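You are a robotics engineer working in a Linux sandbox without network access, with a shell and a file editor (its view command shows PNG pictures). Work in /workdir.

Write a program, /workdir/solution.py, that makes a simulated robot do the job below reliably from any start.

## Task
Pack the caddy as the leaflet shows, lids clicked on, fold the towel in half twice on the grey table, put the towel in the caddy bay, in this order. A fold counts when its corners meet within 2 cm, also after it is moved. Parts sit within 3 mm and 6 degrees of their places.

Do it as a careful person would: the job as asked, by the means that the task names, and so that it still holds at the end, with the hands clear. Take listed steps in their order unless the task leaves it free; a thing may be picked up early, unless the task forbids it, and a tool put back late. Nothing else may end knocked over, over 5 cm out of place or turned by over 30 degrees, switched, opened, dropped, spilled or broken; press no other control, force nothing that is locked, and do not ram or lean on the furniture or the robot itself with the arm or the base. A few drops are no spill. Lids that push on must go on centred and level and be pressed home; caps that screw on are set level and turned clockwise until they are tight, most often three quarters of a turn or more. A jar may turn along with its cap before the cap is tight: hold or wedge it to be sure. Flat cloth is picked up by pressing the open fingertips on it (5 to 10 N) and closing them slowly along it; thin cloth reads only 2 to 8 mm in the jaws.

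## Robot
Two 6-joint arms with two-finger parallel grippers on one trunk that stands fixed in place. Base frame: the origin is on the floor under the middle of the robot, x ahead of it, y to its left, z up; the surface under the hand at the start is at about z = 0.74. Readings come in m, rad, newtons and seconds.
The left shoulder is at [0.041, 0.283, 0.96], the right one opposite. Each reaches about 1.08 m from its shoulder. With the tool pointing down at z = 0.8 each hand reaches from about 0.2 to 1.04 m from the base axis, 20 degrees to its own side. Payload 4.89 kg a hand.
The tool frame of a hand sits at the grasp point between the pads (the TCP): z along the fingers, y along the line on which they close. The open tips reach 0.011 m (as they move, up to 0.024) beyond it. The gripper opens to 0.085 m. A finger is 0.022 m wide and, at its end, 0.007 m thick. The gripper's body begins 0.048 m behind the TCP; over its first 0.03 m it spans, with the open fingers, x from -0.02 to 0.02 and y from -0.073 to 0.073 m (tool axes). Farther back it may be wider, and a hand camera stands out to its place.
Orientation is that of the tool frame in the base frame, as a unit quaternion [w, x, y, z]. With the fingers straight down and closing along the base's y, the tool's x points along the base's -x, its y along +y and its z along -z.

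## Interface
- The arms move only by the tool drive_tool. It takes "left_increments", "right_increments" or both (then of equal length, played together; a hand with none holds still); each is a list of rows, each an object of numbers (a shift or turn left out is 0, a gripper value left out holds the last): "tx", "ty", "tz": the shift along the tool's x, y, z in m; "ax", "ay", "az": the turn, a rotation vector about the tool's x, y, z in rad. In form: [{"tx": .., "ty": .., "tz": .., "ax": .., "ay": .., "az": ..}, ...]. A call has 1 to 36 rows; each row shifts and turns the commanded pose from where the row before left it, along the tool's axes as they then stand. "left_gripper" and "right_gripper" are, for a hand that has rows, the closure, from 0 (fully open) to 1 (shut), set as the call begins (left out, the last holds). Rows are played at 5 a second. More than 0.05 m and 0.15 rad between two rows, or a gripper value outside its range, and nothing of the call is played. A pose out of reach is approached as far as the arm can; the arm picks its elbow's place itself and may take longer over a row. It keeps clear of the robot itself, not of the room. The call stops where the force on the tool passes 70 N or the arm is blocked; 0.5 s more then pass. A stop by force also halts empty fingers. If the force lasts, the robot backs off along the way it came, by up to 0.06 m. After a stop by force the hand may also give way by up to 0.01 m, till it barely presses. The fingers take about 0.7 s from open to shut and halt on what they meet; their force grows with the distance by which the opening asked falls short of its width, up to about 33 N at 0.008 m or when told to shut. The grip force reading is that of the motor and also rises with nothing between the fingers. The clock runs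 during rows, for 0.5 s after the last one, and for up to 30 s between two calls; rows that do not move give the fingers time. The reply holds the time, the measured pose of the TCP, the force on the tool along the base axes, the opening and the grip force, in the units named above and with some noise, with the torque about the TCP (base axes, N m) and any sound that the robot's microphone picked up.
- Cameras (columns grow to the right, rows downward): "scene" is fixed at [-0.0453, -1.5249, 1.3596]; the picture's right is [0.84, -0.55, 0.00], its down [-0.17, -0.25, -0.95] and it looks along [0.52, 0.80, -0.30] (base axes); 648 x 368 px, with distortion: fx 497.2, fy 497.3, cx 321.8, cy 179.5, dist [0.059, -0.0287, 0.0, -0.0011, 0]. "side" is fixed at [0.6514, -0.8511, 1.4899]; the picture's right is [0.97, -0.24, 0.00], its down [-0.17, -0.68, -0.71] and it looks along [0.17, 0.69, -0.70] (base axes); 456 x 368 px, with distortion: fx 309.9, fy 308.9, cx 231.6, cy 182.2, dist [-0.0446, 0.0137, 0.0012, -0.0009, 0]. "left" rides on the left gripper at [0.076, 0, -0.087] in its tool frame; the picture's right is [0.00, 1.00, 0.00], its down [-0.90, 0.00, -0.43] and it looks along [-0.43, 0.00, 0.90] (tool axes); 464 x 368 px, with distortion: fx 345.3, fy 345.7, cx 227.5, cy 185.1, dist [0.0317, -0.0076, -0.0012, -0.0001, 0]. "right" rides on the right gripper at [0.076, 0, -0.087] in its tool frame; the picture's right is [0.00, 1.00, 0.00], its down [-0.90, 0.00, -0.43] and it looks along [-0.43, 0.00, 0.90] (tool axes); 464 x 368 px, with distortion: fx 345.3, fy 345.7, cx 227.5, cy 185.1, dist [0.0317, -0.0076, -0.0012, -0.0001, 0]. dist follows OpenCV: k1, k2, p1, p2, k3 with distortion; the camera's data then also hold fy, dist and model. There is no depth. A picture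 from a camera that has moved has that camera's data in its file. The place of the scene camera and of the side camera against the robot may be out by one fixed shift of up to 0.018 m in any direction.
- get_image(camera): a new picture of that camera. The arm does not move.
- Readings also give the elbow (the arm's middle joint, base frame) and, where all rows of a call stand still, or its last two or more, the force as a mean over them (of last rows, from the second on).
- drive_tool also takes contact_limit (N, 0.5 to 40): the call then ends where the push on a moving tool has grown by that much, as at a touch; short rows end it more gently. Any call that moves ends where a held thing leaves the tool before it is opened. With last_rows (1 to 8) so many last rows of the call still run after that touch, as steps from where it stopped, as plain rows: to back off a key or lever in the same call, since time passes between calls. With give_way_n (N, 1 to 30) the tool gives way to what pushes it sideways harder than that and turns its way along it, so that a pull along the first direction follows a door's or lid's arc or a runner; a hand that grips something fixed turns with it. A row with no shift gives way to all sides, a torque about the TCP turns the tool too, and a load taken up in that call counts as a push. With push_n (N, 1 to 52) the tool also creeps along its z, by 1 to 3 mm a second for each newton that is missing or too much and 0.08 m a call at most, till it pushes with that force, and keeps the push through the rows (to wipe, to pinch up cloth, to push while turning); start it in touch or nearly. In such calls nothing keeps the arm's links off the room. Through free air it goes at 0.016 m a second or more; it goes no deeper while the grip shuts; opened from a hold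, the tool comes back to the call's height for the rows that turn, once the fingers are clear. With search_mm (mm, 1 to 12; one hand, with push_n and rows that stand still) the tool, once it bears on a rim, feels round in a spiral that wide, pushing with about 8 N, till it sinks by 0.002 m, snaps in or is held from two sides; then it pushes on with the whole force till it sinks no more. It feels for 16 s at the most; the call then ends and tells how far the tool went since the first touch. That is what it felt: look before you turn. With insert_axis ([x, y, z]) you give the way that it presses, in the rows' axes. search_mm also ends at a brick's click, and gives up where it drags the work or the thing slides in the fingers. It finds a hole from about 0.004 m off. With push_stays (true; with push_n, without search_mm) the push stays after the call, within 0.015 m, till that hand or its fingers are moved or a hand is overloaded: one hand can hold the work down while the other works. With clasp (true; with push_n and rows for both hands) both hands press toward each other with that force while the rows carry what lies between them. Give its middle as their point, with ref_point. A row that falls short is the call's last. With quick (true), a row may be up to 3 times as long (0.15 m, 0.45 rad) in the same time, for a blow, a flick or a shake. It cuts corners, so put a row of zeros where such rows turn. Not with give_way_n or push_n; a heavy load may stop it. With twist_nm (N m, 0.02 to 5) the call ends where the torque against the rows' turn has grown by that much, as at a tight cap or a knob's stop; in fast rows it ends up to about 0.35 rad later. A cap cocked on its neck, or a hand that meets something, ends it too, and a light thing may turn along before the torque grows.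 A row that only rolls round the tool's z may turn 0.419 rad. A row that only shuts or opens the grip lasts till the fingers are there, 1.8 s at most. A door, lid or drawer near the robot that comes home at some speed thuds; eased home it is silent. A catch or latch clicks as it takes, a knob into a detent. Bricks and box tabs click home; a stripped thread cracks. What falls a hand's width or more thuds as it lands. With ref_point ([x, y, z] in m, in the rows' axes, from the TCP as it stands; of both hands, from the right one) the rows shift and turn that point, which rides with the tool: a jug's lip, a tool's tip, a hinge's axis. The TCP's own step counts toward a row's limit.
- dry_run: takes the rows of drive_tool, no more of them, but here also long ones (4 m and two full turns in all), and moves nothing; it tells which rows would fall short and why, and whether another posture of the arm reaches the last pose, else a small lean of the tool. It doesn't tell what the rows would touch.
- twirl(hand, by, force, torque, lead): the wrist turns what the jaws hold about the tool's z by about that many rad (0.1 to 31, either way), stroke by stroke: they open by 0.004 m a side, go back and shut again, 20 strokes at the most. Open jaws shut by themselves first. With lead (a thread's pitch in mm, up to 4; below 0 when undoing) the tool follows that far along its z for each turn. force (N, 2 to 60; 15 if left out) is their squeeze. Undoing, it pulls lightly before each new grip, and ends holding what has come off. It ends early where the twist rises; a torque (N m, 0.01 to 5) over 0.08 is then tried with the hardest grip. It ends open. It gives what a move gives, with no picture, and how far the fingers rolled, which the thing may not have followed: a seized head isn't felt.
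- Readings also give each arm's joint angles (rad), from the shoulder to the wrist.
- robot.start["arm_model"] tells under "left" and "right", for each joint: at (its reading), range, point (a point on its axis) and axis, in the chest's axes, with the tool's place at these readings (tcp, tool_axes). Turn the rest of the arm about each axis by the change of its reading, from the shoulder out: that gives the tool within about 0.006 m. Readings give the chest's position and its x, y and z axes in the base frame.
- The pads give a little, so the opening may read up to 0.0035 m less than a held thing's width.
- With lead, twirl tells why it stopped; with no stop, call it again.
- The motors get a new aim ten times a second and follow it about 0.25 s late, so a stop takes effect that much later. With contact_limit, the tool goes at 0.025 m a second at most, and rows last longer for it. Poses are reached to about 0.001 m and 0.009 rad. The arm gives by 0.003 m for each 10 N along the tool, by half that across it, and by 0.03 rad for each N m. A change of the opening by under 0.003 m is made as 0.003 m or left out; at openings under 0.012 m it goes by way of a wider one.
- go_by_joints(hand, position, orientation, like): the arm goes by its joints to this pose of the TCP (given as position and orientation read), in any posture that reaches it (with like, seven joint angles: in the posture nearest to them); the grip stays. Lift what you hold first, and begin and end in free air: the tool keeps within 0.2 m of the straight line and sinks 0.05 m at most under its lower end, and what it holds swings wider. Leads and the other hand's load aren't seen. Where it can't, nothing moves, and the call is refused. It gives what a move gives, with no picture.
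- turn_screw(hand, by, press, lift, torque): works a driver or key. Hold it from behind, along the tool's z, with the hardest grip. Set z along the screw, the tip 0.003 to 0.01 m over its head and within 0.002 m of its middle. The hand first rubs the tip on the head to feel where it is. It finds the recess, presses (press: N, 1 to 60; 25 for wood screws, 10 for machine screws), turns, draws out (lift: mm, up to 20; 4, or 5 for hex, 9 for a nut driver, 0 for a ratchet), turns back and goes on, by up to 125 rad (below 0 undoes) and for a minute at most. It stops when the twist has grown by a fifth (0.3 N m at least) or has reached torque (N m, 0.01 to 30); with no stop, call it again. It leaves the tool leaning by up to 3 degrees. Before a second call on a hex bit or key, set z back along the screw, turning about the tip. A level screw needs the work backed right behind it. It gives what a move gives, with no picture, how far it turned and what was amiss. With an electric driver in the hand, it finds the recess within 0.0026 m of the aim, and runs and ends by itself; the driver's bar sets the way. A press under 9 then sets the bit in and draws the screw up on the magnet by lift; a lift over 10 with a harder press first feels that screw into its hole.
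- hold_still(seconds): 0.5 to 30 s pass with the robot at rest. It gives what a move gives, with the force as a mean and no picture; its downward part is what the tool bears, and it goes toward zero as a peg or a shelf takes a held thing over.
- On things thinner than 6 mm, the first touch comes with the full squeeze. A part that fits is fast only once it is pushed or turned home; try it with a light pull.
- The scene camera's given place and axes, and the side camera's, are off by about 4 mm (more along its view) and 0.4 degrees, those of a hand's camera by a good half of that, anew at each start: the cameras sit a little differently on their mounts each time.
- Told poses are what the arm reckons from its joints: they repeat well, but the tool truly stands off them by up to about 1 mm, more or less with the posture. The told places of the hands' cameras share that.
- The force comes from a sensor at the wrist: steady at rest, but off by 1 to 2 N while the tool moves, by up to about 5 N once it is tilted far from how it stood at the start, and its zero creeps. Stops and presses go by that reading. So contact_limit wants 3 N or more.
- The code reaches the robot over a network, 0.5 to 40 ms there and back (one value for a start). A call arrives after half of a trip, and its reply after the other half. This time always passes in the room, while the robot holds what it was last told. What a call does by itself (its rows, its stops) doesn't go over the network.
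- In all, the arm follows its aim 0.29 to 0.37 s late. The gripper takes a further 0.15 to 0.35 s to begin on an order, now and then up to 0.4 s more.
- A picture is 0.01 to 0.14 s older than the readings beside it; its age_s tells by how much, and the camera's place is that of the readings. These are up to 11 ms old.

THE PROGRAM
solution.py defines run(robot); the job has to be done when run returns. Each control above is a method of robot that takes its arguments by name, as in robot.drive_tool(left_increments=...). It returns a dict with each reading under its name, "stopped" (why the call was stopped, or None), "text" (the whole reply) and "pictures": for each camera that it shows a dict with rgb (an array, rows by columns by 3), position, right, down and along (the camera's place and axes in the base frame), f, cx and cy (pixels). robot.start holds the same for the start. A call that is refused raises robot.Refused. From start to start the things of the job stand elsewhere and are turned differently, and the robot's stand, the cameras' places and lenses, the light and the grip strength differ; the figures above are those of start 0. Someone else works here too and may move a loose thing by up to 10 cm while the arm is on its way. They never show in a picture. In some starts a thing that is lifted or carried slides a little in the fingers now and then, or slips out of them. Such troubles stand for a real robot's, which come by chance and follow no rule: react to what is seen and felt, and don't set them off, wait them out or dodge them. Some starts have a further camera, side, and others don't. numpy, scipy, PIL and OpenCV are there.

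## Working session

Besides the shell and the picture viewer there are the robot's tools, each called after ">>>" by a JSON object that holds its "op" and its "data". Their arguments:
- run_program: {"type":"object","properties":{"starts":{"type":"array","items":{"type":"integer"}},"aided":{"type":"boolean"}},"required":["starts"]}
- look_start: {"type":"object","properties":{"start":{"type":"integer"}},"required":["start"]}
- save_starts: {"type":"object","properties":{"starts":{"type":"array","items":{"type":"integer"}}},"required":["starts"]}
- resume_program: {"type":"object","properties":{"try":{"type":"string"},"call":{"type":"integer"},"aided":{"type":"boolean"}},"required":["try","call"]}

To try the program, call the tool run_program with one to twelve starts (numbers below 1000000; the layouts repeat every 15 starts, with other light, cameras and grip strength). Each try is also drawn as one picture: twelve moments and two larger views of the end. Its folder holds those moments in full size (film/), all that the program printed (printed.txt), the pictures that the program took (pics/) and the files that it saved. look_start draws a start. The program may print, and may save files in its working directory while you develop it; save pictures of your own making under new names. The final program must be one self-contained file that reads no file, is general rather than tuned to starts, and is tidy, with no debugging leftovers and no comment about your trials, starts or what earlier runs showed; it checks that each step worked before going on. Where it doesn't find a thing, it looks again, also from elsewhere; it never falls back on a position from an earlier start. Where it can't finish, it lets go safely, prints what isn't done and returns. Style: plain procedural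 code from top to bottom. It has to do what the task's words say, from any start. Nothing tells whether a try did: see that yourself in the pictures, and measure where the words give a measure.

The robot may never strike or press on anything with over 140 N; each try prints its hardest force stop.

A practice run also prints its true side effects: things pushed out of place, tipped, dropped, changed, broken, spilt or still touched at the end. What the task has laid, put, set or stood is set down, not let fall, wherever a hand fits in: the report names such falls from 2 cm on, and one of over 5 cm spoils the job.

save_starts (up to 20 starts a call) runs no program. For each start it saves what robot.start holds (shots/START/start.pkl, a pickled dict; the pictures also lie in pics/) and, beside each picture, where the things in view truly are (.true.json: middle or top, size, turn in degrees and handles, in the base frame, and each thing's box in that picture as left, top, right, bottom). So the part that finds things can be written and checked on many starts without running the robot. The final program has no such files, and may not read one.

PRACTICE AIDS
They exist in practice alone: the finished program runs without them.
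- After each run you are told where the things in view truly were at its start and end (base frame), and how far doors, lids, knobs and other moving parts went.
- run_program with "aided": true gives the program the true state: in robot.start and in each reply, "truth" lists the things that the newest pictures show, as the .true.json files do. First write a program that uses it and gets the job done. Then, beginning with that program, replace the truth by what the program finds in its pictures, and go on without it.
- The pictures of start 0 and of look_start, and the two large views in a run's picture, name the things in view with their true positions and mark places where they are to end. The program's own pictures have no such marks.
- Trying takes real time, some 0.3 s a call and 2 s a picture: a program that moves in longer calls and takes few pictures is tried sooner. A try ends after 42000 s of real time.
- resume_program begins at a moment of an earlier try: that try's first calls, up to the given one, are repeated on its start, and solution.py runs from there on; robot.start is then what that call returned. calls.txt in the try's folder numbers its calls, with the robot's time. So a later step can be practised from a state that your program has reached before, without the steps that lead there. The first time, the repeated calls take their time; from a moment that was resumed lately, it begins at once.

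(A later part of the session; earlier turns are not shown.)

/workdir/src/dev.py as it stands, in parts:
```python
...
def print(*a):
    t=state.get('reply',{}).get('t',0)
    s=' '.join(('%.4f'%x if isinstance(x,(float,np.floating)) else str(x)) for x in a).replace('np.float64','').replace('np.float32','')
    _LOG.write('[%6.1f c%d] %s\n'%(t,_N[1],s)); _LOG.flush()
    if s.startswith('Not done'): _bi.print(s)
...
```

```bash
cd /workdir && for d in 024_start119 024_start114 024_start118 024_start115; do echo == $d; sed -n '/PACKED/,$p' runs/$d/log.txt | grep -E "PEEK|Trying|beneath|trail length|heap corners" | sed -E 's/ open.*top/ top/' | cut -c1-210 | head -48; done
```

```text
== 024_start119
[ 761.4 c442] PEEK survey [[865, 443, 3], [878, 291, 2], [720, 183, 3], [653, 434, 3]] d [153, 298, 212, 191, 267, 260] top 58 tips []
[ 761.4 c442] heap corners [(array([0.7142, 0.181 ]), 104, (0.27)), (array([0.6524, 0.4363]), 70, (0.33)), (array([0.8676, 0.4448]), 72, (0.61)), (array([0.9127, 0.288 ]), 126, (0.93)), (array([0.922, 0.322]), 
[ 775.6 c452] PEEK pinched [[865, 443, 3], [878, 291, 2], [725, 219, 3], [653, 434, 3]] d [153, 264, 212, 169, 267, 227] top 58 tips [[731, 219, 2]]
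[ 789.5 c458] PEEK trailed [[688, 26, 3], [804, 179, 3], [818, 456, 43], [752, 234, 20]] d [192, 451, 218, 280, 78, 233] top 58 tips [[823, 456, 41]]
[ 789.5 c458] trail length 0.4510 [0.682 0.028]
[ 804.3 c469] PEEK pinched [[686, 64, 2], [805, 180, 3], [818, 455, 43], [752, 235, 19]] d [166, 415, 184, 278, 78, 231] top 58 tips [[823, 456, 42], [685, 64, 6]]
[ 810.4 c472] PEEK hang2 [[517, -34, 108], [550, 32, -52], [509, 370, 111], [520, 288, -106]] d [176, 404, 387, 377, 263, 232] top 125 tips [[514, 368, 110], [515, -34, 110]]
[ 813.5 c474] PEEK draped [[857, -33, 10], [714, 24, 11], [851, 369, 13], [624, 267, 7]] d [154, 402, 380, 371, 259, 249] top 34 tips [[856, 368, 12], [855, -32, 13]]
[ 820.9 c479] beneath False 0.2538
[ 836.2 c489] PEEK pinched [[837, -55, 3], [712, 26, 10], [851, 368, 22], [662, 260, 12]] d [149, 424, 360, 369, 239, 218] top 40 tips [[856, 368, 20], [664, 260, 2]]
[ 842.3 c492] PEEK hang2 [[463, -41, -108], [473, 212, -100], [515, 180, 287], [516, -33, 298]] d [253, 456, 410, 391, 469, 213] top 302 tips [[516, 183, 286], [516, -32, 288]]
[ 846.7 c494] PEEK draped [[574, -75, -4], [570, 197, -16], [946, 180, 14], [960, -33, 24]] d [272, 451, 389, 378, 455, 214] top 31 tips [[947, 184, 13], [963, -31, 15]]
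[ 858.3 c501] PEEK hem [[574, -75, -5], [571, 197, -17], [968, 198, 3], [985, -51, 6]] d [272, 479, 412, 398, 483, 250] top 22 tips []
[ 865.1 c503] PEEK under [[574, -75, -5], [571, 197, -17], [968, 198, 3], [985, -51, 6]] d [272, 479, 412, 398, 483, 250] top 22 tips []
[ 870.7 c510] PEEK clasped [[583, -71, 37], [571, 195, 33], [968, 198, 3], [985, -51, 6]] d [266, 471, 404, 398, 482, 250] top 37 tips [[598, 169, 23], [597, -42, 24]]
[ 877.9 c513] PEEK hang2 [[524, -54, 300], [515, 206, 308], [510, 220, -108], [526, -47, -114]] d [260, 492, 414, 416, 492, 268] top 309 tips [[516, 180, 281], [515, -27, 280]]
[ 881.8 c515] PEEK draped [[965, -57, 52], [960, 206, 60], [579, 212, 5], [580, -60, 0]] d [263, 473, 389, 385, 468, 272] top 60 tips [[963, 180, 32], [963, -26, 34]]
[ 886.2 c519] PEEK back [[601, -56, 75], [591, 205, 77], [579, 212, 6], [580, -60, 0]] d [261, 278, 78, 72, 276, 272] top 77 tips [[609, 179, 55], [609, -27, 54]]
[ 888.6 c521] PEEK over [[596, -53, 45], [583, 205, 39], [579, 212, 6], [580, -60, 0]] d [258, 268, 48, 34, 268, 272] top 45 tips [[611, 179, 28], [613, -26, 28]]
[ 890.1 c523] PEEK top 36 tips []
[ 897.2 c527] PEEK fold1 [[576, -58, 11], [572, 209, 12], [579, 212, 3], [580, -60, 0]] d [267, 270, 12, 12, 269, 272] top 12 tips []
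[ 906.4 c530] PEEK under [[576, -58, 11], [572, 209, 12], [579, 212, 3], [580, -60, 0]] d [267, 270, 12, 12, 269, 272] top 12 tips []
[ 912.0 c536] PEEK clasped [[575, -57, 11], [584, 206, 42], [593, 210, 32], [579, -58, 0]] d [265, 268, 12, 14, 267, 270] top 42 tips [[607, 180, 24]]
[ 926.3 c547] PEEK pinched [[576, -56, 11], [584, 206, 42], [592, 210, 32], [580, -58, 0]] d [264, 267, 12, 13, 267, 270] top 42 tips [[607, 180, 24], [762, 176, 6]]
[ 935.1 c550] PEEK over [[576, -59, 10], [580, -43, 43], [593, -53, 47], [580, -60, 0]] d [37, 41, 11, 17, 46, 49] top 53 tips [[605, -20, 34], [763, -30, 23]]
[ 940.5 c554] PEEK far let go [[577, -58, 10], [579, -43, 43], [591, -54, 45], [581, -60, 0]] d [36, 38, 11, 16, 46, 46] top 48 tips [[604, -20, 34]]
[ 942.0 c556] PEEK top 38 tips []
[ 949.3 c560] PEEK fold2 [[577, -59, 7], [572, -49, 11], [585, -63, 15], [580, -59, 1]] d [12, 12, 7, 20, 16, 15] top 38 tips []
[ 955.7 c562] PEEK under [[577, -59, 7], [572, -49, 11], [585, -63, 15], [580, -59, 1]] d [12, 12, 7, 20, 16, 15] top 38 tips []
[ 965.9 c568] PEEK clasped [[582, -59, 30], [577, -60, 40], [589, -68, 39], [589, -58, 25]] d [11, 15, 9, 14, 19, 17] top 46 tips [[605, -36, 23]]
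[ 977.1 c571] PEEK in bay [[780, -393, 58], [781, -392, 69], [788, -383, 64], [781, -393, 53]] d [11, 14, 5, 12, 16, 16] top 69 tips [[757, -379, 42]]
[ 983.2 c576] PEEK end [[781, -413, 13], [785, -417, 18], [785, -407, 24], [785, -410, 9]] d [8, 13, 6, 12, 11, 15] top 41 tips []
== 024_start114
[ 681.0 c417] PEEK survey [[855, 273, 4], [870, 116, 2], [766, 89, 50], [622, 268, 3]] d [158, 210, 233, 118, 291, 234] top 55 tips []
[ 681.0 c417] heap corners [(array([0.6154, 0.268 ]), 86, (0.19)), (array([0.7295, 0.055 ]), 97, (0.23)), (array([0.8939, 0.1132]), 100, (0.36)), (array([0.852, 0.272]), 55, (0.58))]
[ 695.7 c427] PEEK pinched [[855, 273, 4], [870, 116, 2], [750, 66, 18], [652, 248, 3]] d [158, 233, 205, 131, 255, 207] top 55 tips [[652, 246, 2]]
[ 709.8 c433] PEEK trailed [[818, 21, 27], [697, -27, 3], [674, 271, 3], [824, 400, 41]] d [132, 290, 379, 299, 447, 201] top 57 tips [[820, 400, 40]]
[ 709.8 c433] trail length 0.4447 [ 0.697 -0.027]
[ 722.7 c443] PEEK pinched [[817, 22, 27], [713, 5, 2], [674, 271, 3], [824, 400, 42]] d [108, 288, 378, 269, 412, 202] top 57 tips [[820, 400, 41], [713, 7, 3]]
[ 728.4 c446] PEEK hang2 [[635, 1, -89], [517, -90, 111], [496, 215, -93], [519, 312, 114]] d [249, 255, 389, 368, 402, 230] top 130 tips [[514, 313, 113], [515, -90, 111]]
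[ 731.5 c448] PEEK draped [[655, -5, 3], [857, -87, 12], [625, 214, 3], [859, 308, 13]] d [218, 221, 374, 380, 395, 252] top 29 tips [[855, 310, 12], [855, -88, 12]]
[ 738.4 c453] beneath False 0.2419
[ 753.5 c463] PEEK pinched [[654, 6, 3], [864, -100, 3], [667, 206, 3], [859, 311, 21]] d [235, 200, 368, 364, 411, 220] top 35 tips [[855, 310, 20], [669, 206, 3]]
[ 759.6 c466] PEEK hang2 [[548, 134, -104], [499, -129, -90], [515, -87, 288], [517, 128, 288]] d [268, 451, 393, 381, 457, 215] top 303 tips [[516, 126, 286], [517, -87, 288]]
[ 763.9 c468] PEEK draped [[575, 157, -9], [574, -118, 0], [960, -89, 14], [947, 129, 14]] d [275, 457, 374, 387, 448, 218] top 32 tips [[947, 127, 13], [962, -89, 14]]
[ 775.3 c475] PEEK hem [[575, 157, -9], [574, -118, -1], [983, -110, 15], [981, 147, 15]] d [275, 488, 407, 409, 486, 257] top 15 tips []
[ 782.1 c477] PEEK under [[575, 157, -9], [574, -118, -1], [983, -110, 15], [981, 147, 15]] d [275, 488, 407, 409, 486, 257] top 15 tips []
[ 787.7 c484] PEEK clasped [[575, 151, 22], [581, -114, 32], [983, -110, 15], [981, 147, 15]] d [265, 484, 406, 402, 478, 257] top 32 tips [[596, 124, 23], [599, -87, 23]]
[ 794.8 c487] PEEK hang2 [[511, 152, 300], [518, -111, 299], [506, -114, -114], [501, 153, -114]] d [263, 492, 414, 413, 490, 267] top 301 tips [[515, 123, 280], [515, -84, 280]]
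[ 798.7 c489] PEEK draped [[958, 154, 51], [962, -111, 51], [584, -116, -9], [583, 153, -8]] d [265, 465, 380, 383, 466, 269] top 54 tips [[963, 123, 34], [962, -82, 34]]
[ 803.0 c493] PEEK back [[592, 151, 65], [599, -109, 71], [584, -116, -9], [583, 153, -8]] d [260, 277, 74, 82, 274, 269] top 71 tips [[610, 122, 53], [610, -82, 53]]
[ 805.4 c495] PEEK over [[590, 152, 31], [591, -110, 40], [584, -116, -9], [583, 153, -8]] d [262, 271, 40, 50, 267, 269] top 40 tips [[612, 123, 28], [609, -83, 29]]
[ 807.3 c497] PEEK top 30 tips []
[ 814.2 c501] PEEK fold1 [[578, 154, 4], [578, -113, 10], [585, -116, -9], [583, 154, -9]] d [267, 270, 14, 20, 268, 270] top 15 tips []
[ 823.5 c504] PEEK under [[578, 154, 4], [578, -113, 10], [585, -116, -9], [583, 154, -9]] d [267, 270, 14, 20, 268, 270] top 15 tips []
[ 829.2 c510] PEEK clasped [[586, 153, 36], [577, -111, 10], [583, -114, -9], [588, 146, 16]] d [265, 271, 21, 20, 257, 261] top 36 tips [[608, 124, 23]]
[ 843.6 c521] PEEK pinched [[586, 153, 36], [577, -111, 10], [583, -114, -9], [589, 148, 16]] d [265, 271, 21, 20, 259, 263] top 36 tips [[607, 123, 24], [762, 119, 5]]
[ 852.3 c524] PEEK over [[580, -102, 40], [578, -114, 10], [584, -117, -9], [593, -102, 53]] d [32, 51, 18, 20, 47, 64] top 53 tips [[604, -75, 33], [761, -86, 23]]
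[ 857.1 c528] PEEK far let go [[579, -101, 40], [579, -114, 10], [585, -116, -9], [594, -103, 51]] d [33, 52, 19, 20, 45, 62] top 51 tips [[604, -75, 33]]
[ 858.6 c530] PEEK top 40 tips []
[ 865.8 c534] PEEK fold2 [[573, -107, 14], [579, -114, 9], [585, -117, -9], [585, -115, 31]] d [10, 28, 22, 19, 23, 40] top 40 tips []
[ 872.2 c536] PEEK under [[573, -107, 14], [579, -114, 9], [585, -117, -9], [585, -115, 31]] d [10, 28, 22, 19, 23, 40] top 40 tips []
[ 883.0 c542] PEEK clasped [[578, -117, 32], [587, -115, 24], [588, -115, 19], [593, -116, 47]] d [12, 17, 21, 5, 24, 28] top 47 tips [[606, -89, 23]]
[ 895.7 c545] PEEK in bay [[772, -588, 61], [771, -585, 50], [772, -587, 43], [769, -568, 65]] d [11, 18, 21, 7, 23, 29] top 65 tips [[744, -569, 39]]
[ 901.7 c550] PEEK end [[771, -606, 19], [771, -600, 13], [773, -599, 7], [768, -595, 37]] d [8, 14, 21, 6, 25, 31] top 41 tips []
== 024_start118
[ 845.3 c479] PEEK survey [[888, 278, 3], [902, 121, 3], [806, 122, 69], [656, 267, 3]] d [158, 188, 232, 117, 286, 219] top 69 tips []
[ 845.3 c479] heap corners [(array([0.6535, 0.2665]), 87, (0.1)), (array([0.7696, 0.0599]), 82, (0.34)), (array([0.931 , 0.1275]), 123, (0.58)), (array([0.89, 0.28]), 41, (0.92)), (array([0.9391, 0.1677]), 171,
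[ 860.3 c489] PEEK pinched [[888, 278, 3], [902, 121, 3], [804, 121, 70], [691, 251, 3]] d [158, 190, 199, 119, 248, 185] top 70 tips [[690, 248, 2]]
[ 874.1 c495] PEEK trailed [[864, 20, 3], [710, -16, 9], [686, 252, 3], [825, 398, 38]] d [158, 292, 382, 269, 431, 205] top 53 tips [[821, 397, 37]]
[ 874.1 c495] trail length 0.4269 [ 0.713 -0.016]
[ 887.7 c505] PEEK pinched [[864, 20, 3], [721, 18, 8], [686, 252, 3], [824, 398, 38]] d [143, 292, 382, 237, 395, 204] top 53 tips [[821, 396, 37], [723, 20, 2]]
[ 893.4 c508] PEEK hang2 [[609, -1, -106], [516, -91, 117], [445, 137, -28], [520, 312, 110]] d [258, 228, 391, 279, 403, 235] top 130 tips [[516, 313, 110], [517, -90, 111]]
[ 896.7 c510] PEEK draped [[658, -3, 3], [856, -90, 20], [715, 125, 9], [861, 310, 12]] d [217, 140, 373, 257, 400, 236] top 36 tips [[857, 311, 11], [857, -89, 14]]
[ 924.6 c528] PEEK pinched [[694, 21, 2], [857, -108, 3], [722, 132, 9], [880, 325, 3]] d [208, 115, 356, 275, 434, 249] top 35 tips [[695, 19, 1]]
[ 938.2 c534] PEEK trailed [[826, 400, 39], [773, 270, 2], [714, -49, 9], [780, 141, 3]] d [145, 464, 266, 324, 129, 201] top 50 tips [[820, 399, 39]]
[ 938.2 c534] trail length 0.4592 [ 0.716 -0.048]
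[ 951.4 c544] PEEK pinched [[826, 400, 39], [773, 271, 2], [712, -13, 14], [780, 142, 3]] d [144, 429, 265, 291, 129, 170] top 50 tips [[820, 399, 39], [717, -10, 2]]
[ 957.1 c547] PEEK hang2 [[522, 311, 110], [483, 231, -104], [512, -91, 123], [563, 4, -107]] d [232, 402, 378, 395, 241, 254] top 123 tips [[516, 312, 110], [516, -90, 110]]
[ 960.2 c549] PEEK draped [[862, 310, 12], [622, 227, 5], [851, -90, 25], [656, 1, 3]] d [254, 400, 371, 392, 229, 216] top 28 tips [[856, 312, 13], [855, -88, 13]]
[ 967.0 c554] beneath False 0.2430
[ 981.2 c564] PEEK pinched [[861, 312, 19], [661, 219, 9], [855, -110, 9], [655, 7, 3]] d [221, 422, 368, 382, 212, 232] top 31 tips [[856, 311, 20], [665, 219, 2]]
[ 987.3 c567] PEEK hang2 [[517, 130, 286], [514, -89, 294], [487, -143, -89], [491, 131, -103]] d [219, 465, 390, 388, 454, 274] top 297 tips [[516, 126, 286], [516, -88, 286]]
[ 991.4 c569] PEEK draped [[949, 130, 12], [959, -89, 21], [579, -129, -10], [573, 146, -14]] d [219, 452, 377, 383, 453, 275] top 31 tips [[948, 127, 13], [963, -88, 14]]
[1002.5 c576] PEEK hem [[980, 152, 7], [984, -112, 9], [579, -129, -11], [574, 146, -15]] d [264, 490, 407, 406, 485, 275] top 11 tips []
[1009.5 c578] PEEK under [[980, 152, 7], [984, -112, 9], [579, -129, -11], [574, 146, -15]] d [264, 490, 407, 406, 485, 275] top 11 tips []
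[1015.1 c585] PEEK clasped [[980, 152, 7], [984, -112, 9], [575, -123, 23], [573, 142, 32]] d [264, 490, 408, 409, 484, 265] top 33 tips [[596, 114, 23], [598, -94, 23]]
[1022.1 c588] PEEK hang2 [[512, 160, -111], [519, -109, -114], [513, -113, 302], [515, 151, 305]] d [269, 495, 416, 416, 493, 264] top 305 tips [[516, 123, 280], [517, -83, 280]]
[1026.0 c590] PEEK draped [[583, 157, -5], [580, -115, 4], [959, -114, 53], [960, 152, 56]] d [272, 467, 382, 382, 467, 266] top 57 tips [[964, 122, 33], [964, -83, 34]]
[1030.3 c594] PEEK back [[583, 157, -5], [580, -115, 3], [592, -111, 68], [595, 151, 72]] d [272, 278, 78, 66, 275, 262] top 73 tips [[611, 122, 54], [611, -82, 53]]
[1032.8 c596] PEEK over [[583, 157, -5], [580, -115, 4], [588, -111, 33], [591, 152, 38]] d [272, 271, 44, 30, 269, 263] top 38 tips [[615, 124, 28], [612, -81, 29]]
[1034.3 c598] PEEK top 32 tips []
[1042.1 c602] PEEK fold1 [[583, 157, -5], [580, -115, -2], [578, -114, 3], [577, 155, 2]] d [272, 271, 9, 5, 270, 269] top 12 tips []
[1052.2 c605] PEEK under [[583, 157, -5], [580, -115, -2], [578, -114, 3], [577, 155, 2]] d [272, 271, 9, 5, 270, 269] top 12 tips []
[1061.8 c611] PEEK clasped [[592, 150, 27], [579, -114, -2], [577, -113, 3], [585, 149, 32]] d [266, 265, 9, 5, 265, 264] top 33 tips [[609, 124, 23]]
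[1076.4 c622] PEEK pinched [[592, 150, 27], [579, -114, -2], [577, -113, 3], [585, 149, 32]] d [266, 265, 9, 5, 265, 264] top 34 tips [[609, 124, 24], [764, 121, 5]]
[1085.2 c625] PEEK over [[595, -104, 49], [580, -117, -2], [577, -116, 3], [582, -95, 43]] d [55, 51, 17, 6, 50, 45] top 54 tips [[606, -75, 33], [764, -87, 22]]
[1090.2 c629] PEEK far let go [[594, -105, 47], [580, -116, -1], [578, -116, 4], [582, -95, 43]] d [51, 47, 16, 5, 49, 44] top 49 tips [[606, -75, 33]]
[1091.5 c631] PEEK top 40 tips []
[1098.6 c635] PEEK fold2 [[586, -119, 23], [580, -116, -1], [577, -115, 4], [574, -107, 15]] d [25, 21, 19, 6, 19, 14] top 39 tips []
[1105.9 c637] PEEK under [[586, -119, 23], [580, -116, -1], [577, -115, 4], [574, -107, 15]] d [25, 21, 19, 6, 19, 14] top 39 tips []
[1115.5 c643] PEEK clasped [[592, -120, 43], [591, -115, 22], [584, -115, 28], [579, -116, 35]] d [22, 18, 16, 9, 18, 9] top 44 tips [[607, -90, 23]]
[1127.5 c646] PEEK in bay [[791, -522, 64], [793, -536, 44], [788, -537, 56], [787, -538, 64]] d [24, 17, 16, 13, 21, 8] top 65 tips [[764, -521, 39]]
[1133.4 c651] PEEK end [[789, -549, 30], [793, -551, 10], [787, -557, 12], [788, -558, 23]] d [20, 20, 11, 9, 16, 11] top 39 tips []
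== 024_start115
[ 676.9 c389] PEEK survey [[842, 454, 3], [896, 293, 3], [783, 316, 38], [610, 401, 3]] d [170, 154, 238, 121, 306, 196] top 56 tips []
[ 676.9 c389] heap corners [(array([0.9198, 0.2989]), 95, (0.15)), (array([0.6075, 0.4035]), 84, (0.17)), (array([0.7848, 0.2165]), 103, (0.21)), (array([0.843, 0.456]), 34, (1.11))]
[ 693.1 c400] PEEK pinched [[849, 457, 3], [883, 301, 7], [784, 316, 38], [610, 401, 3]] d [160, 159, 245, 105, 291, 197] top 56 tips [[889, 323, 4]]
[ 707.7 c406] PEEK trailed [[848, 248, 12], [799, 413, 43], [730, 239, 3], [713, 7, 5]] d [175, 119, 276, 191, 417, 233] top 65 tips [[823, 416, 37]]
[ 707.7 c406] trail length 0.4227 [0.714 0.008]
[ 721.4 c416] PEEK pinched [[848, 249, 12], [798, 413, 43], [731, 241, 3], [717, 46, 9]] d [174, 118, 242, 189, 377, 196] top 65 tips [[822, 416, 38], [717, 46, 2]]
[ 727.1 c419] PEEK hang2 [[565, 241, -109], [492, 336, 116], [505, 85, -89], [515, -69, 117]] d [255, 168, 387, 324, 406, 257] top 138 tips [[516, 331, 111], [516, -70, 110]]
[ 730.2 c421] PEEK draped [[657, 254, 3], [831, 339, 17], [638, 79, 6], [854, -68, 19]] d [194, 176, 378, 324, 408, 262] top 39 tips [[855, 331, 12], [855, -69, 12]]
[ 737.1 c426] beneath True 0.2050
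[ 751.7 c436] PEEK pinched [[698, 246, 2], [831, 330, 26], [638, 85, 6], [864, -72, 10]] d [159, 172, 359, 313, 404, 275] top 46 tips [[855, 331, 19], [700, 246, 2]]
[ 757.9 c439] PEEK hang2 [[514, -69, 287], [496, 154, 293], [508, 24, 50], [523, 48, -65]] d [224, 255, 371, 276, 374, 118] top 314 tips [[514, 146, 286], [515, -68, 287]]
[ 762.0 c441] PEEK draped [[960, -67, 11], [930, 155, 21], [781, 42, 25], [635, 111, 9]] d [224, 210, 371, 187, 299, 162] top 42 tips [[949, 145, 15], [962, -67, 12]]
[ 769.3 c445] Trying again: the towel doesn't lie open
[ 775.4 c451] PEEK survey [[969, -73, 25], [976, 161, 3], [778, 41, 22], [635, 111, 9]] d [235, 222, 382, 232, 345, 160] top 44 tips []
[ 775.4 c451] heap corners [(array([0.6316, 0.1132]), 93, (0.23)), (array([0.6675, 0.1497]), 120, (0.34)), (array([ 0.984, -0.076]), 78, (0.48)), (array([0.946 , 0.1737]), 75, (0.62))]
[ 789.8 c461] PEEK pinched [[969, -73, 25], [976, 161, 3], [777, 40, 22], [667, 108, 13]] d [235, 223, 352, 234, 314, 130] top 44 tips [[668, 110, 2]]
[ 803.5 c467] PEEK trailed [[763, 166, 3], [638, -26, 4], [790, 289, 3], [820, 418, 51]] d [229, 126, 263, 350, 482, 141] top 51 tips [[821, 418, 40]]
[ 803.5 c467] trail length 0.4789 [ 0.639  -0.0253]
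[ 818.9 c477] PEEK pinched [[763, 167, 3], [650, 10, 4], [790, 290, 3], [820, 418, 51]] d [193, 126, 262, 313, 444, 140] top 51 tips [[821, 418, 40], [651, 11, 2]]
[ 824.6 c480] PEEK hang2 [[532, 41, -108], [516, -71, 114], [528, 243, -127], [515, 332, 121]] d [249, 203, 371, 396, 403, 264] top 121 tips [[516, 331, 110], [516, -71, 111]]
[ 827.7 c482] PEEK draped [[618, 27, 7], [854, -69, 15], [631, 240, 5], [855, 331, 23]] d [255, 213, 386, 381, 400, 242] top 26 tips [[856, 330, 12], [855, -70, 12]]
[ 834.8 c487] beneath False 0.2348
[ 849.8 c497] PEEK pinched [[617, 32, 7], [862, -76, 14], [672, 229, 7], [855, 334, 31]] d [268, 205, 385, 359, 410, 212] top 31 tips [[856, 330, 21], [673, 229, 2]]
[ 855.7 c500] PEEK hang2 [[603, 109, -82], [526, -77, -114], [516, -68, 294], [514, 146, 296]] d [204, 425, 390, 408, 467, 214] top 296 tips [[514, 146, 285], [516, -68, 288]]
[ 860.7 c502] PEEK draped [[588, 10, -12], [572, -99, -17], [961, -69, 20], [946, 146, 20]] d [110, 383, 384, 392, 449, 216] top 20 tips [[946, 146, 9], [963, -68, 15]]
[ 868.1 c506] Trying again: the towel doesn't lie open
[ 875.1 c512] PEEK survey [[588, 10, -12], [573, -99, -18], [978, -64, 3], [962, 145, 3]] d [110, 397, 398, 407, 460, 210] top 19 tips []
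[ 875.1 c512] heap corners [(array([ 0.9761, -0.0636]), 100, (0.19)), (array([0.9547, 0.168 ]), 60, (0.71)), (array([ 0.5681, -0.0938]), 88, (10.22)), (array([0.5593, 0.086 ]), 89, (10.28))]
[ 892.5 c523] PEEK pinched [[588, 10, -12], [573, -99, -18], [978, -65, 3], [954, 133, 11]] d [110, 397, 387, 407, 447, 200] top 24 tips [[928, 134, 5]]
[ 906.2 c529] PEEK trailed [[774, 131, 3], [668, -7, 5], [837, 292, 3], [844, 428, 44]] d [174, 173, 308, 343, 471, 142] top 58 tips [[822, 417, 39]]
[ 906.2 c529] trail length 0.4502 [ 0.668  -0.0057]
[ 920.8 c539] PEEK pinched [[774, 133, 3], [675, 30, 11], [838, 292, 3], [844, 428, 44]] d [143, 171, 306, 309, 434, 142] top 58 tips [[822, 417, 39], [673, 31, 3]]
[ 926.5 c542] PEEK hang2 [[521, 36, -117], [518, -69, 121], [579, 276, -77], [541, 330, 114]] d [260, 250, 374, 402, 400, 202] top 128 tips [[516, 332, 110], [516, -71, 112]]
[ 929.8 c544] PEEK draped [[616, 44, 6], [857, -68, 19], [683, 277, 3], [880, 328, 15]] d [266, 242, 388, 387, 397, 204] top 34 tips [[855, 330, 11], [855, -70, 10]]
[ 956.2 c562] PEEK pinched [[615, 51, 6], [860, -74, 6], [722, 262, 3], [847, 369, 3]] d [275, 237, 394, 363, 443, 165] top 42 tips [[722, 261, 2]]
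[ 970.0 c568] PEEK trailed [[650, -17, 9], [779, 202, 3], [826, 420, 41], [904, 296, 3]] d [254, 472, 403, 226, 156, 151] top 52 tips [[824, 419, 42]]
[ 970.0 c568] trail length 0.4680 [ 0.652  -0.0163]
[ 983.9 c579] PEEK pinched [[671, 12, 16], [779, 202, 3], [826, 420, 42], [904, 296, 3]] d [219, 437, 368, 226, 156, 152] top 52 tips [[824, 419, 42], [666, 19, 4]]
[ 989.9 c582] PEEK hang2 [[523, -68, 123], [516, 36, -117], [519, 332, 111], [600, 232, -106]] d [262, 400, 385, 374, 214, 252] top 123 tips [[516, 331, 111], [516, -71, 110]]
[ 993.0 c584] PEEK draped [[861, -66, 25], [621, 27, 3], [857, 331, 11], [650, 242, 6]] d [258, 397, 374, 385, 217, 225] top 26 tips [[855, 330, 11], [855, -70, 13]]
[ 999.8 c589] beneath True 0.2115
[1015.1 c599] PEEK pinched [[860, -92, 3], [617, 35, 3], [856, 332, 19], [692, 232, 10]] d [274, 424, 365, 382, 211, 192] top 29 tips [[855, 331, 20], [696, 232, 2]]
[1021.3 c602] PEEK hang2 [[532, -70, -96], [513, -18, -11], [519, 144, 286], [516, -70, 299]] d [101, 438, 395, 338, 314, 214] top 299 tips [[517, 145, 286], [517, -68, 288]]
[1025.5 c604] PEEK draped [[575, -41, 1], [666, -12, 3], [949, 144, 11], [957, -68, 22]] d [96, 417, 384, 323, 297, 212] top 33 tips [[946, 145, 11], [961, -66, 11]]
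[1032.7 c608] Trying again: the towel doesn't lie open
[1038.8 c614] PEEK survey [[575, -41, 1], [666, -12, 3], [944, 163, 3], [986, -85, 3]] d [96, 422, 413, 328, 328, 252] top 36 tips []
[1038.8 c614] heap corners [(array([0.9753, 0.1487]), 107, (0.29)), (array([0.618 , 0.1076]), 106, (0.3)), (array([ 0.9884, -0.0855]), 94, (0.34)), (array([0.942, 0.162]), 72, (0.51)), (array([ 0.5739, -0.0368]
[1053.9 c625] PEEK pinched [[577, -38, 2], [667, -10, 3], [944, 163, 3], [986, -85, 3]] d [94, 418, 412, 327, 328, 252] top 37 tips [[643, 74, 4]]
```

```bash
cd /workdir && cat > t_loop.py <<'E'
import re,glob,ast,numpy as np
# rounds of spread: which corner, how gripped, what came of it
for d in sorted(glob.glob('runs/02[1245]_*')+glob.glob('runs/019_*')):
    try: L=open(d+'/log.txt').read().split('\n')
    except: continue
    ev=[]
    for l in L:
        m=re.search(r'PEEK (\w+(?: \w+)*) (\[\[.*?\]\]) d (\[.*?\]).* tips (\[.*\])',l)
        if m: ev.append((m[1],np.array(ast.literal_eval(m[2])),ast.literal_eval(m[4])))
        elif 'beneath' in l: ev.append(('beneath',l.split('beneath')[1].strip(),None))
        elif 'Trying again' in l: ev.append(('try',l.split('again:')[1].strip()[:30],None))
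    out=[]
    for i,e in enumerate(ev):
        if e[0]=='pinched' and i+1<len(ev) and ev[i+1][0]=='trailed' and len(e[2])==1:
            prev=[p for p in ev[:i] if p[2] is not None][-1]
            t=np.array(e[2][0][:2]); k=int(np.argmin(np.linalg.norm(e[1][:,:2]-t,axis=1)))
            w=t-prev[1][k,:2]; b=np.degrees(np.arctan2(w[1],w[0]))
            yaw=45+((b-90-45+90)%180-90); looped=abs(((b-yaw)+180)%360-180-90)<1
            s='c%d z%d b%d %s'%(k,e[1][k,2],b,'LOOP' if looped else 'dir')
            j=i+2; res=[]
            while j<len(ev) and not(ev[j][0]=='pinched' and j+1<len(ev) and ev[j+1][0]=='trailed'):
                if ev[j][0] in('beneath','try'): res.append(ev[j][1][:28])
                if ev[j][0]=='hem' and not any('hem' in r for r in res):
                    c=ev[j][1]; far=c[c[:,0]>800]; res.append('hem'+str(far[np.argsort(-far[:,1])][:,2].tolist()))
                if ev[j][0]=='end': c=ev[j][1]; res.append('END3d %d'%np.linalg.norm(c[:,None]-c,axis=-1).max())
                j+=1
            out.append(s+' '+' '.join(res))
    if out: print(d[5:],' | '.join(out)[:330])
E
python3 t_loop.py
```

```text
019_start72 c3 z2 b-25 dir False 0.2363 hem[16, 14] END3d 24
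019_start78 c3 z2 b-24 dir False 0.2411 hem[14, 18] END3d 19
019_start79 c3 z2 b-34 dir False 0.2442 hem[16, 11] END3d 26
019_start82 c3 z2 b-45 dir False 0.2354 hem[19, 13] END3d 30 the towel's corners don't me | c1 z3 b94 LOOP False 0.2495 hem[3, 13]
021_start84 c3 z3 b-31 dir the towel isn't in the finge a move was stopped: stopped  | c2 z3 b158 LOOP  | c1 z3 b20 dir False 0.2412 the towel doesn't lie open | c1 z4 b-117 dir False 0.2328 hem[31, 13] the towel's corners don't me | c0 z-8 b7 dir 
021_start85 c1 z4 b101 LOOP  | c2 z14 b13 dir False 0.2484 hem[3, 17] the towel's hem doesn't come END3d 25
021_start86 c3 z2 b-20 dir the towel isn't in the finge | c3 z2 b-97 dir False 0.2342 hem[33, 27] END3d 28
021_start87 c3 z2 b-29 dir False 0.2399 the towel doesn't lie open | c3 z17 b-154 LOOP False 0.2394 hem[18, 22] END3d 27
021_start88 c3 z2 b-25 dir False 0.2451 hem[17, 11] END3d 31 the towel's corners don't me | c2 z2 b78 LOOP  | c0 z11 b97 LOOP False 0.2337 a corner of the towel isn't 
021_start89 c3 z2 b-56 dir the towel isn't in the finge the left hand fell short of  | c0 z17 b172 LOOP  | c3 z4 b28 dir  | c1 z15 b61 LOOP True 0.1907 the right hand fell short of a move was stopped: stopped  | c0 z10 b83 LOOP False 0.2448 the towel slipped or caught:
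021_start90 c3 z3 b-36 dir False 0.2466 a corner of the towel isn't  a corner of the towel isn't  | c2 z3 b99 LOOP can't see the towel | c3 z9 b45 LOOP can't see the towel | c0 z5 b77 LOOP can't see the towel | c2 z4 b142 LOOP can't see the towel
021_start91 c3 z2 b-39 dir the towel isn't in the finge | c3 z3 b-97 dir the towel isn't in the finge | c3 z2 b-61 dir False 0.2422 hem[16, 24] END3d 42
021_start92 c3 z2 b-29 dir False 0.2433 hem[26, 16] END3d 221 the towel's corners don't me | c1 z5 b113 LOOP  | c3 z3 b-153 LOOP  | c2 z3 b100 LOOP  | c3 z22 b-9 dir 
021_start93 c3 z2 b-23 dir False 0.2500 hem[18, 20] END3d 31
021_start94 c3 z2 b-30 dir False 0.2419 hem[18, 11] END3d 25 the towel's corners don't me | c0 z3 b111 LOOP  | c1 z2 b90 LOOP True 0.2078 the towel doesn't lie open | c1 z3 b-101 dir 
021_start95 c3 z2 b-27 dir False 0.2375 hem[29, 13] END3d 35
022_start100 c1 z3 b101 LOOP  | c3 z12 b101 LOOP  | c1 z2 b56 LOOP  | c3 z2 b35 dir False 0.2408 hem[12, 13] END3d 22
022_start101 c3 z3 b-20 dir  | c0 z3 b41 dir False 0.2535 hem[11, 20] END3d 22
022_start102 c3 z2 b-29 dir False 0.2452 hem[18, 13] END3d 33 the towel's corners don't me | c2 z5 b71 LOOP  | c3 z13 b-19 dir  | c1 z4 b-77 dir  | c2 z32 b83 LOOP can't make out a short side  | c2 z12 b-141 LOOP 
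022_start103 c3 z2 b-25 dir False 0.2433 hem[20, 13] END3d 29
022_start104 c2 z3 b76 LOOP False 0.2513 hem[3, 4] a corner of the towel isn't  | c0 z8 b9 dir  | c3 z9 b13 dir  | c1 z2 b94 LOOP False 0.2398 hem[3, 6]
022_start105 c3 z3 b-37 dir False 0.2443 hem[16, 12] END3d 25
022_start106 c3 z2 b-41 dir  | c0 z2 b25 dir False 0.2467 hem[5, 21] END3d 18
022_start107 c3 z2 b-27 dir False 0.2350 hem[18, 12] END3d 29
022_start96 c3 z2 b-31 dir  | c1 z2 b80 LOOP True 0.2026 the towel doesn't lie open | c2 z16 b-72 dir False 0.2530 hem[3, 3] END3d 49
022_start97 c3 z2 b-45 dir False 0.2332 hem[17, 15] END3d 26
022_start98 c3 z3 b-32 dir  | c0 z3 b29 dir False 0.2434 hem[13, 11] END3d 23
022_start99 c3 z2 b-29 dir False 0.2454 hem[17, 9] END3d 28
024_start108 c3 z2 b-25 dir False 0.2417 hem[13, 14] END3d 27
024_start109 c3 z2 b-37 dir False 0.2374 hem[15, 12] END3d 27
024_start110 c3 z2 b-31 dir  | c0 z2 b31 dir False 0.2489 hem[12, 16] END3d 23
024_start111 c3 z2 b-27 dir  | c0 z3 b34 dir  | c3 z7 b35 dir False 0.2393 hem[13, 13] END3d 29
024_start112 c3 z2 b-43 dir False 0.2355 hem[14, 5] not all four layers of the t | c1 z20 b-92 dir  | c0 z2 b104 LOOP  | c2 z17 b122 LOOP  | c1 z32 b47 LOOP can't make out a short side  | c1 z3 b-59 dir  | c2 z8 b107 LOOP  | c0 z3 b71 LOOP  | c3 z4 b16 dir False 0.2382 hem[16, 13] END3d 29
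024_start113 c3 z2 b-26 dir  | c0 z2 b39 dir False 0.2567 hem[14, 11] the towel's corners don't me | c0 z-9 b-8 dir  | c2 z1 b90 LOOP True 0.2078 the towel doesn't lie open the towel isn't in the finge the towel isn't in the finge | c1 z10 b-86 dir  | c3 z10 b91 LOOP True 0.2047 the towel slipped or caught: | c0 z3 b48 LOOP  | c1 z2 b162 LOO
024_start114 c3 z3 b-36 dir False 0.2419 hem[15, 15] END3d 30
024_start115 c1 z7 b103 LOOP True 0.2050 the towel doesn't lie open | c3 z13 b-1 dir False 0.2348 the towel doesn't lie open | c3 z11 b-162 LOOP  | c2 z3 b-22 dir True 0.2115 the towel doesn't lie open | c1 z3 b104 LOOP  | c2 z30 b94 LOOP False 0.2415 hem[4, 3] END3d 17
024_start116 c3 z2 b-17 dir False 0.2425 hem[19, 16] END3d 32
024_start117 c3 z2 b-29 dir False 0.2465 hem[13, 14] END3d 27
024_start118 c3 z3 b-29 dir  | c0 z2 b30 dir False 0.2430 hem[7, 9] END3d 20
024_start119 c2 z3 b73 LOOP False 0.2538 hem[3, 6] END3d 15
025_start120 c3 z3 b-36 dir [(0.24885995355434584), (0.3 the right hand fell short of hem[17, 29] FORCED open | c0 z3 b-4 dir [(0.25089707368836595), (0.3 the right hand fell short of the left hand fell short of  | c2 z3 b32 dir [(0.2248789572837889), (0.35 | c1 z17 b19 dir [(0.2504715748208245), (0.37 the right hand fell short of the left h
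025_start121 c3 z2 b-39 dir [(0.244024276839032), (0.362 hem[16, 27] FORCED open | c0 z3 b-14 dir [(0.2518574599597789), (0.36 hem[7, 18] FORCED folded | c1 z-8 b9 dir  | c3 z8 b90 LOOP [(0.14434102033266674), (0.3 | c3 z2 b14 dir [(0.23982724595117216), (0.3 hem[17, 11] END3d 32
025_start122 c3 z3 b-23 dir the towel isn't in the finge the right hand fell short of | c3 z2 b-88 dir the towel isn't in the finge the right hand fell short of | c3 z2 b-80 dir [(0.24955410227122093), (0.3 hem[28, 17] FORCED open | c0 z2 b-17 dir [(0.2553823564940323), (0.36 the towel doesn't lie open hem[13, 16] FORCED folded | c0 z-4 b-11
025_start123 c3 z2 b-31 dir [(0.24433656645867127), (0.3 hem[16, 20] FORCED open | c0 z2 b-12 dir [(0.24966921390655297), (0.3 hem[17, 27] FORCED folded | c2 z6 b10 dir  | c0 z4 b32 dir  | c2 z4 b88 LOOP [(0.38948665347892436)] | c1 z7 b21 dir [(0.24674631939901318), (0.3 hem[13, 14] END3d 24
025_start124 c3 z2 b-34 dir [(0.23802965668421075), (0.3 hem[16, 24] FORCED open | c0 z6 b-39 dir [(0.23981544336718585), (0.3 hem[21, 16] FORCED folded | c0 z-3 b-8 dir  | c1 z16 b94 LOOP [] | c3 z19 b99 LOOP [(0.24974316756873846), (0.3 hem[7, 23] END3d 20
025_start126 c3 z2 b-29 dir [(0.25439641270587016)] hem[15, 9] FORCED open the left hand fell short of  the left hand fell short of  the left hand fell short of  the left hand fell short of  the left hand fell short of  the left hand fell short of  the left hand fell short of  the left hand fell short of 
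025_start127 c2 z43 b-116 dir  | c0 z14 b67 LOOP [(0.2585907876438652), (0.37 hem[20, 27] FORCED open the left hand fell short of  | c2 z2 b41 dir [(0.2500158386702126), (0.36 hem[7, 13] FORCED folded | c2 z7 b-8 dir  | c3 z8 b101 LOOP [] | c1 z3 b111 LOOP  | c3 z2 b78 LOOP [(0.2055872455950747)] | c2 z2 b-13 dir [(0.23107282925705025), (0.3
025_start128 c3 z2 b-29 dir [(0.3624849722991683)] | c0 z3 b37 dir [(0.3571484210516577)] | c3 z4 b27 dir [(0.23791653643217672), (0.3 hem[22, 18] FORCED open | c0 z3 b-38 dir [(0.2329289729207327), (0.36 hem[33, 22] FORCED folded | c0 z1 b-10 dir  | c1 z29 b97 LOOP [(0.21113327999342765), (0.3 | c2 z6 b20 dir [(0.26066996656924457), (0.3 he
025_start130 c3 z3 b-21 dir [(0.2433635605606808), (0.35 the left hand fell short of  hem[14, 22] FORCED open | c0 z1 b-29 dir [(0.24978072991174266), (0.3 the towel doesn't lie open hem[31, 32] FORCED folded | c0 z-4 b-10 dir  | c1 z12 b73 LOOP [] | c3 z21 b86 LOOP [(0.24400324053925201), (0.3 hem[25, 10] END3d 19
025_start131 c3 z2 b-17 dir the towel isn't in the finge the left hand fell short of  | c1 z3 b60 LOOP  | c3 z16 b69 LOOP the towel isn't in the finge | c2 z2 b-4 dir the towel isn't in the finge | c1 z32 b86 LOOP  | c3 z2 b39 dir [(0.24749815817331952)] hem[27, 24] FORCED open | c0 z6 b-41 dir [(0.24082625717216755), (0.3 the towel doesn't 
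```

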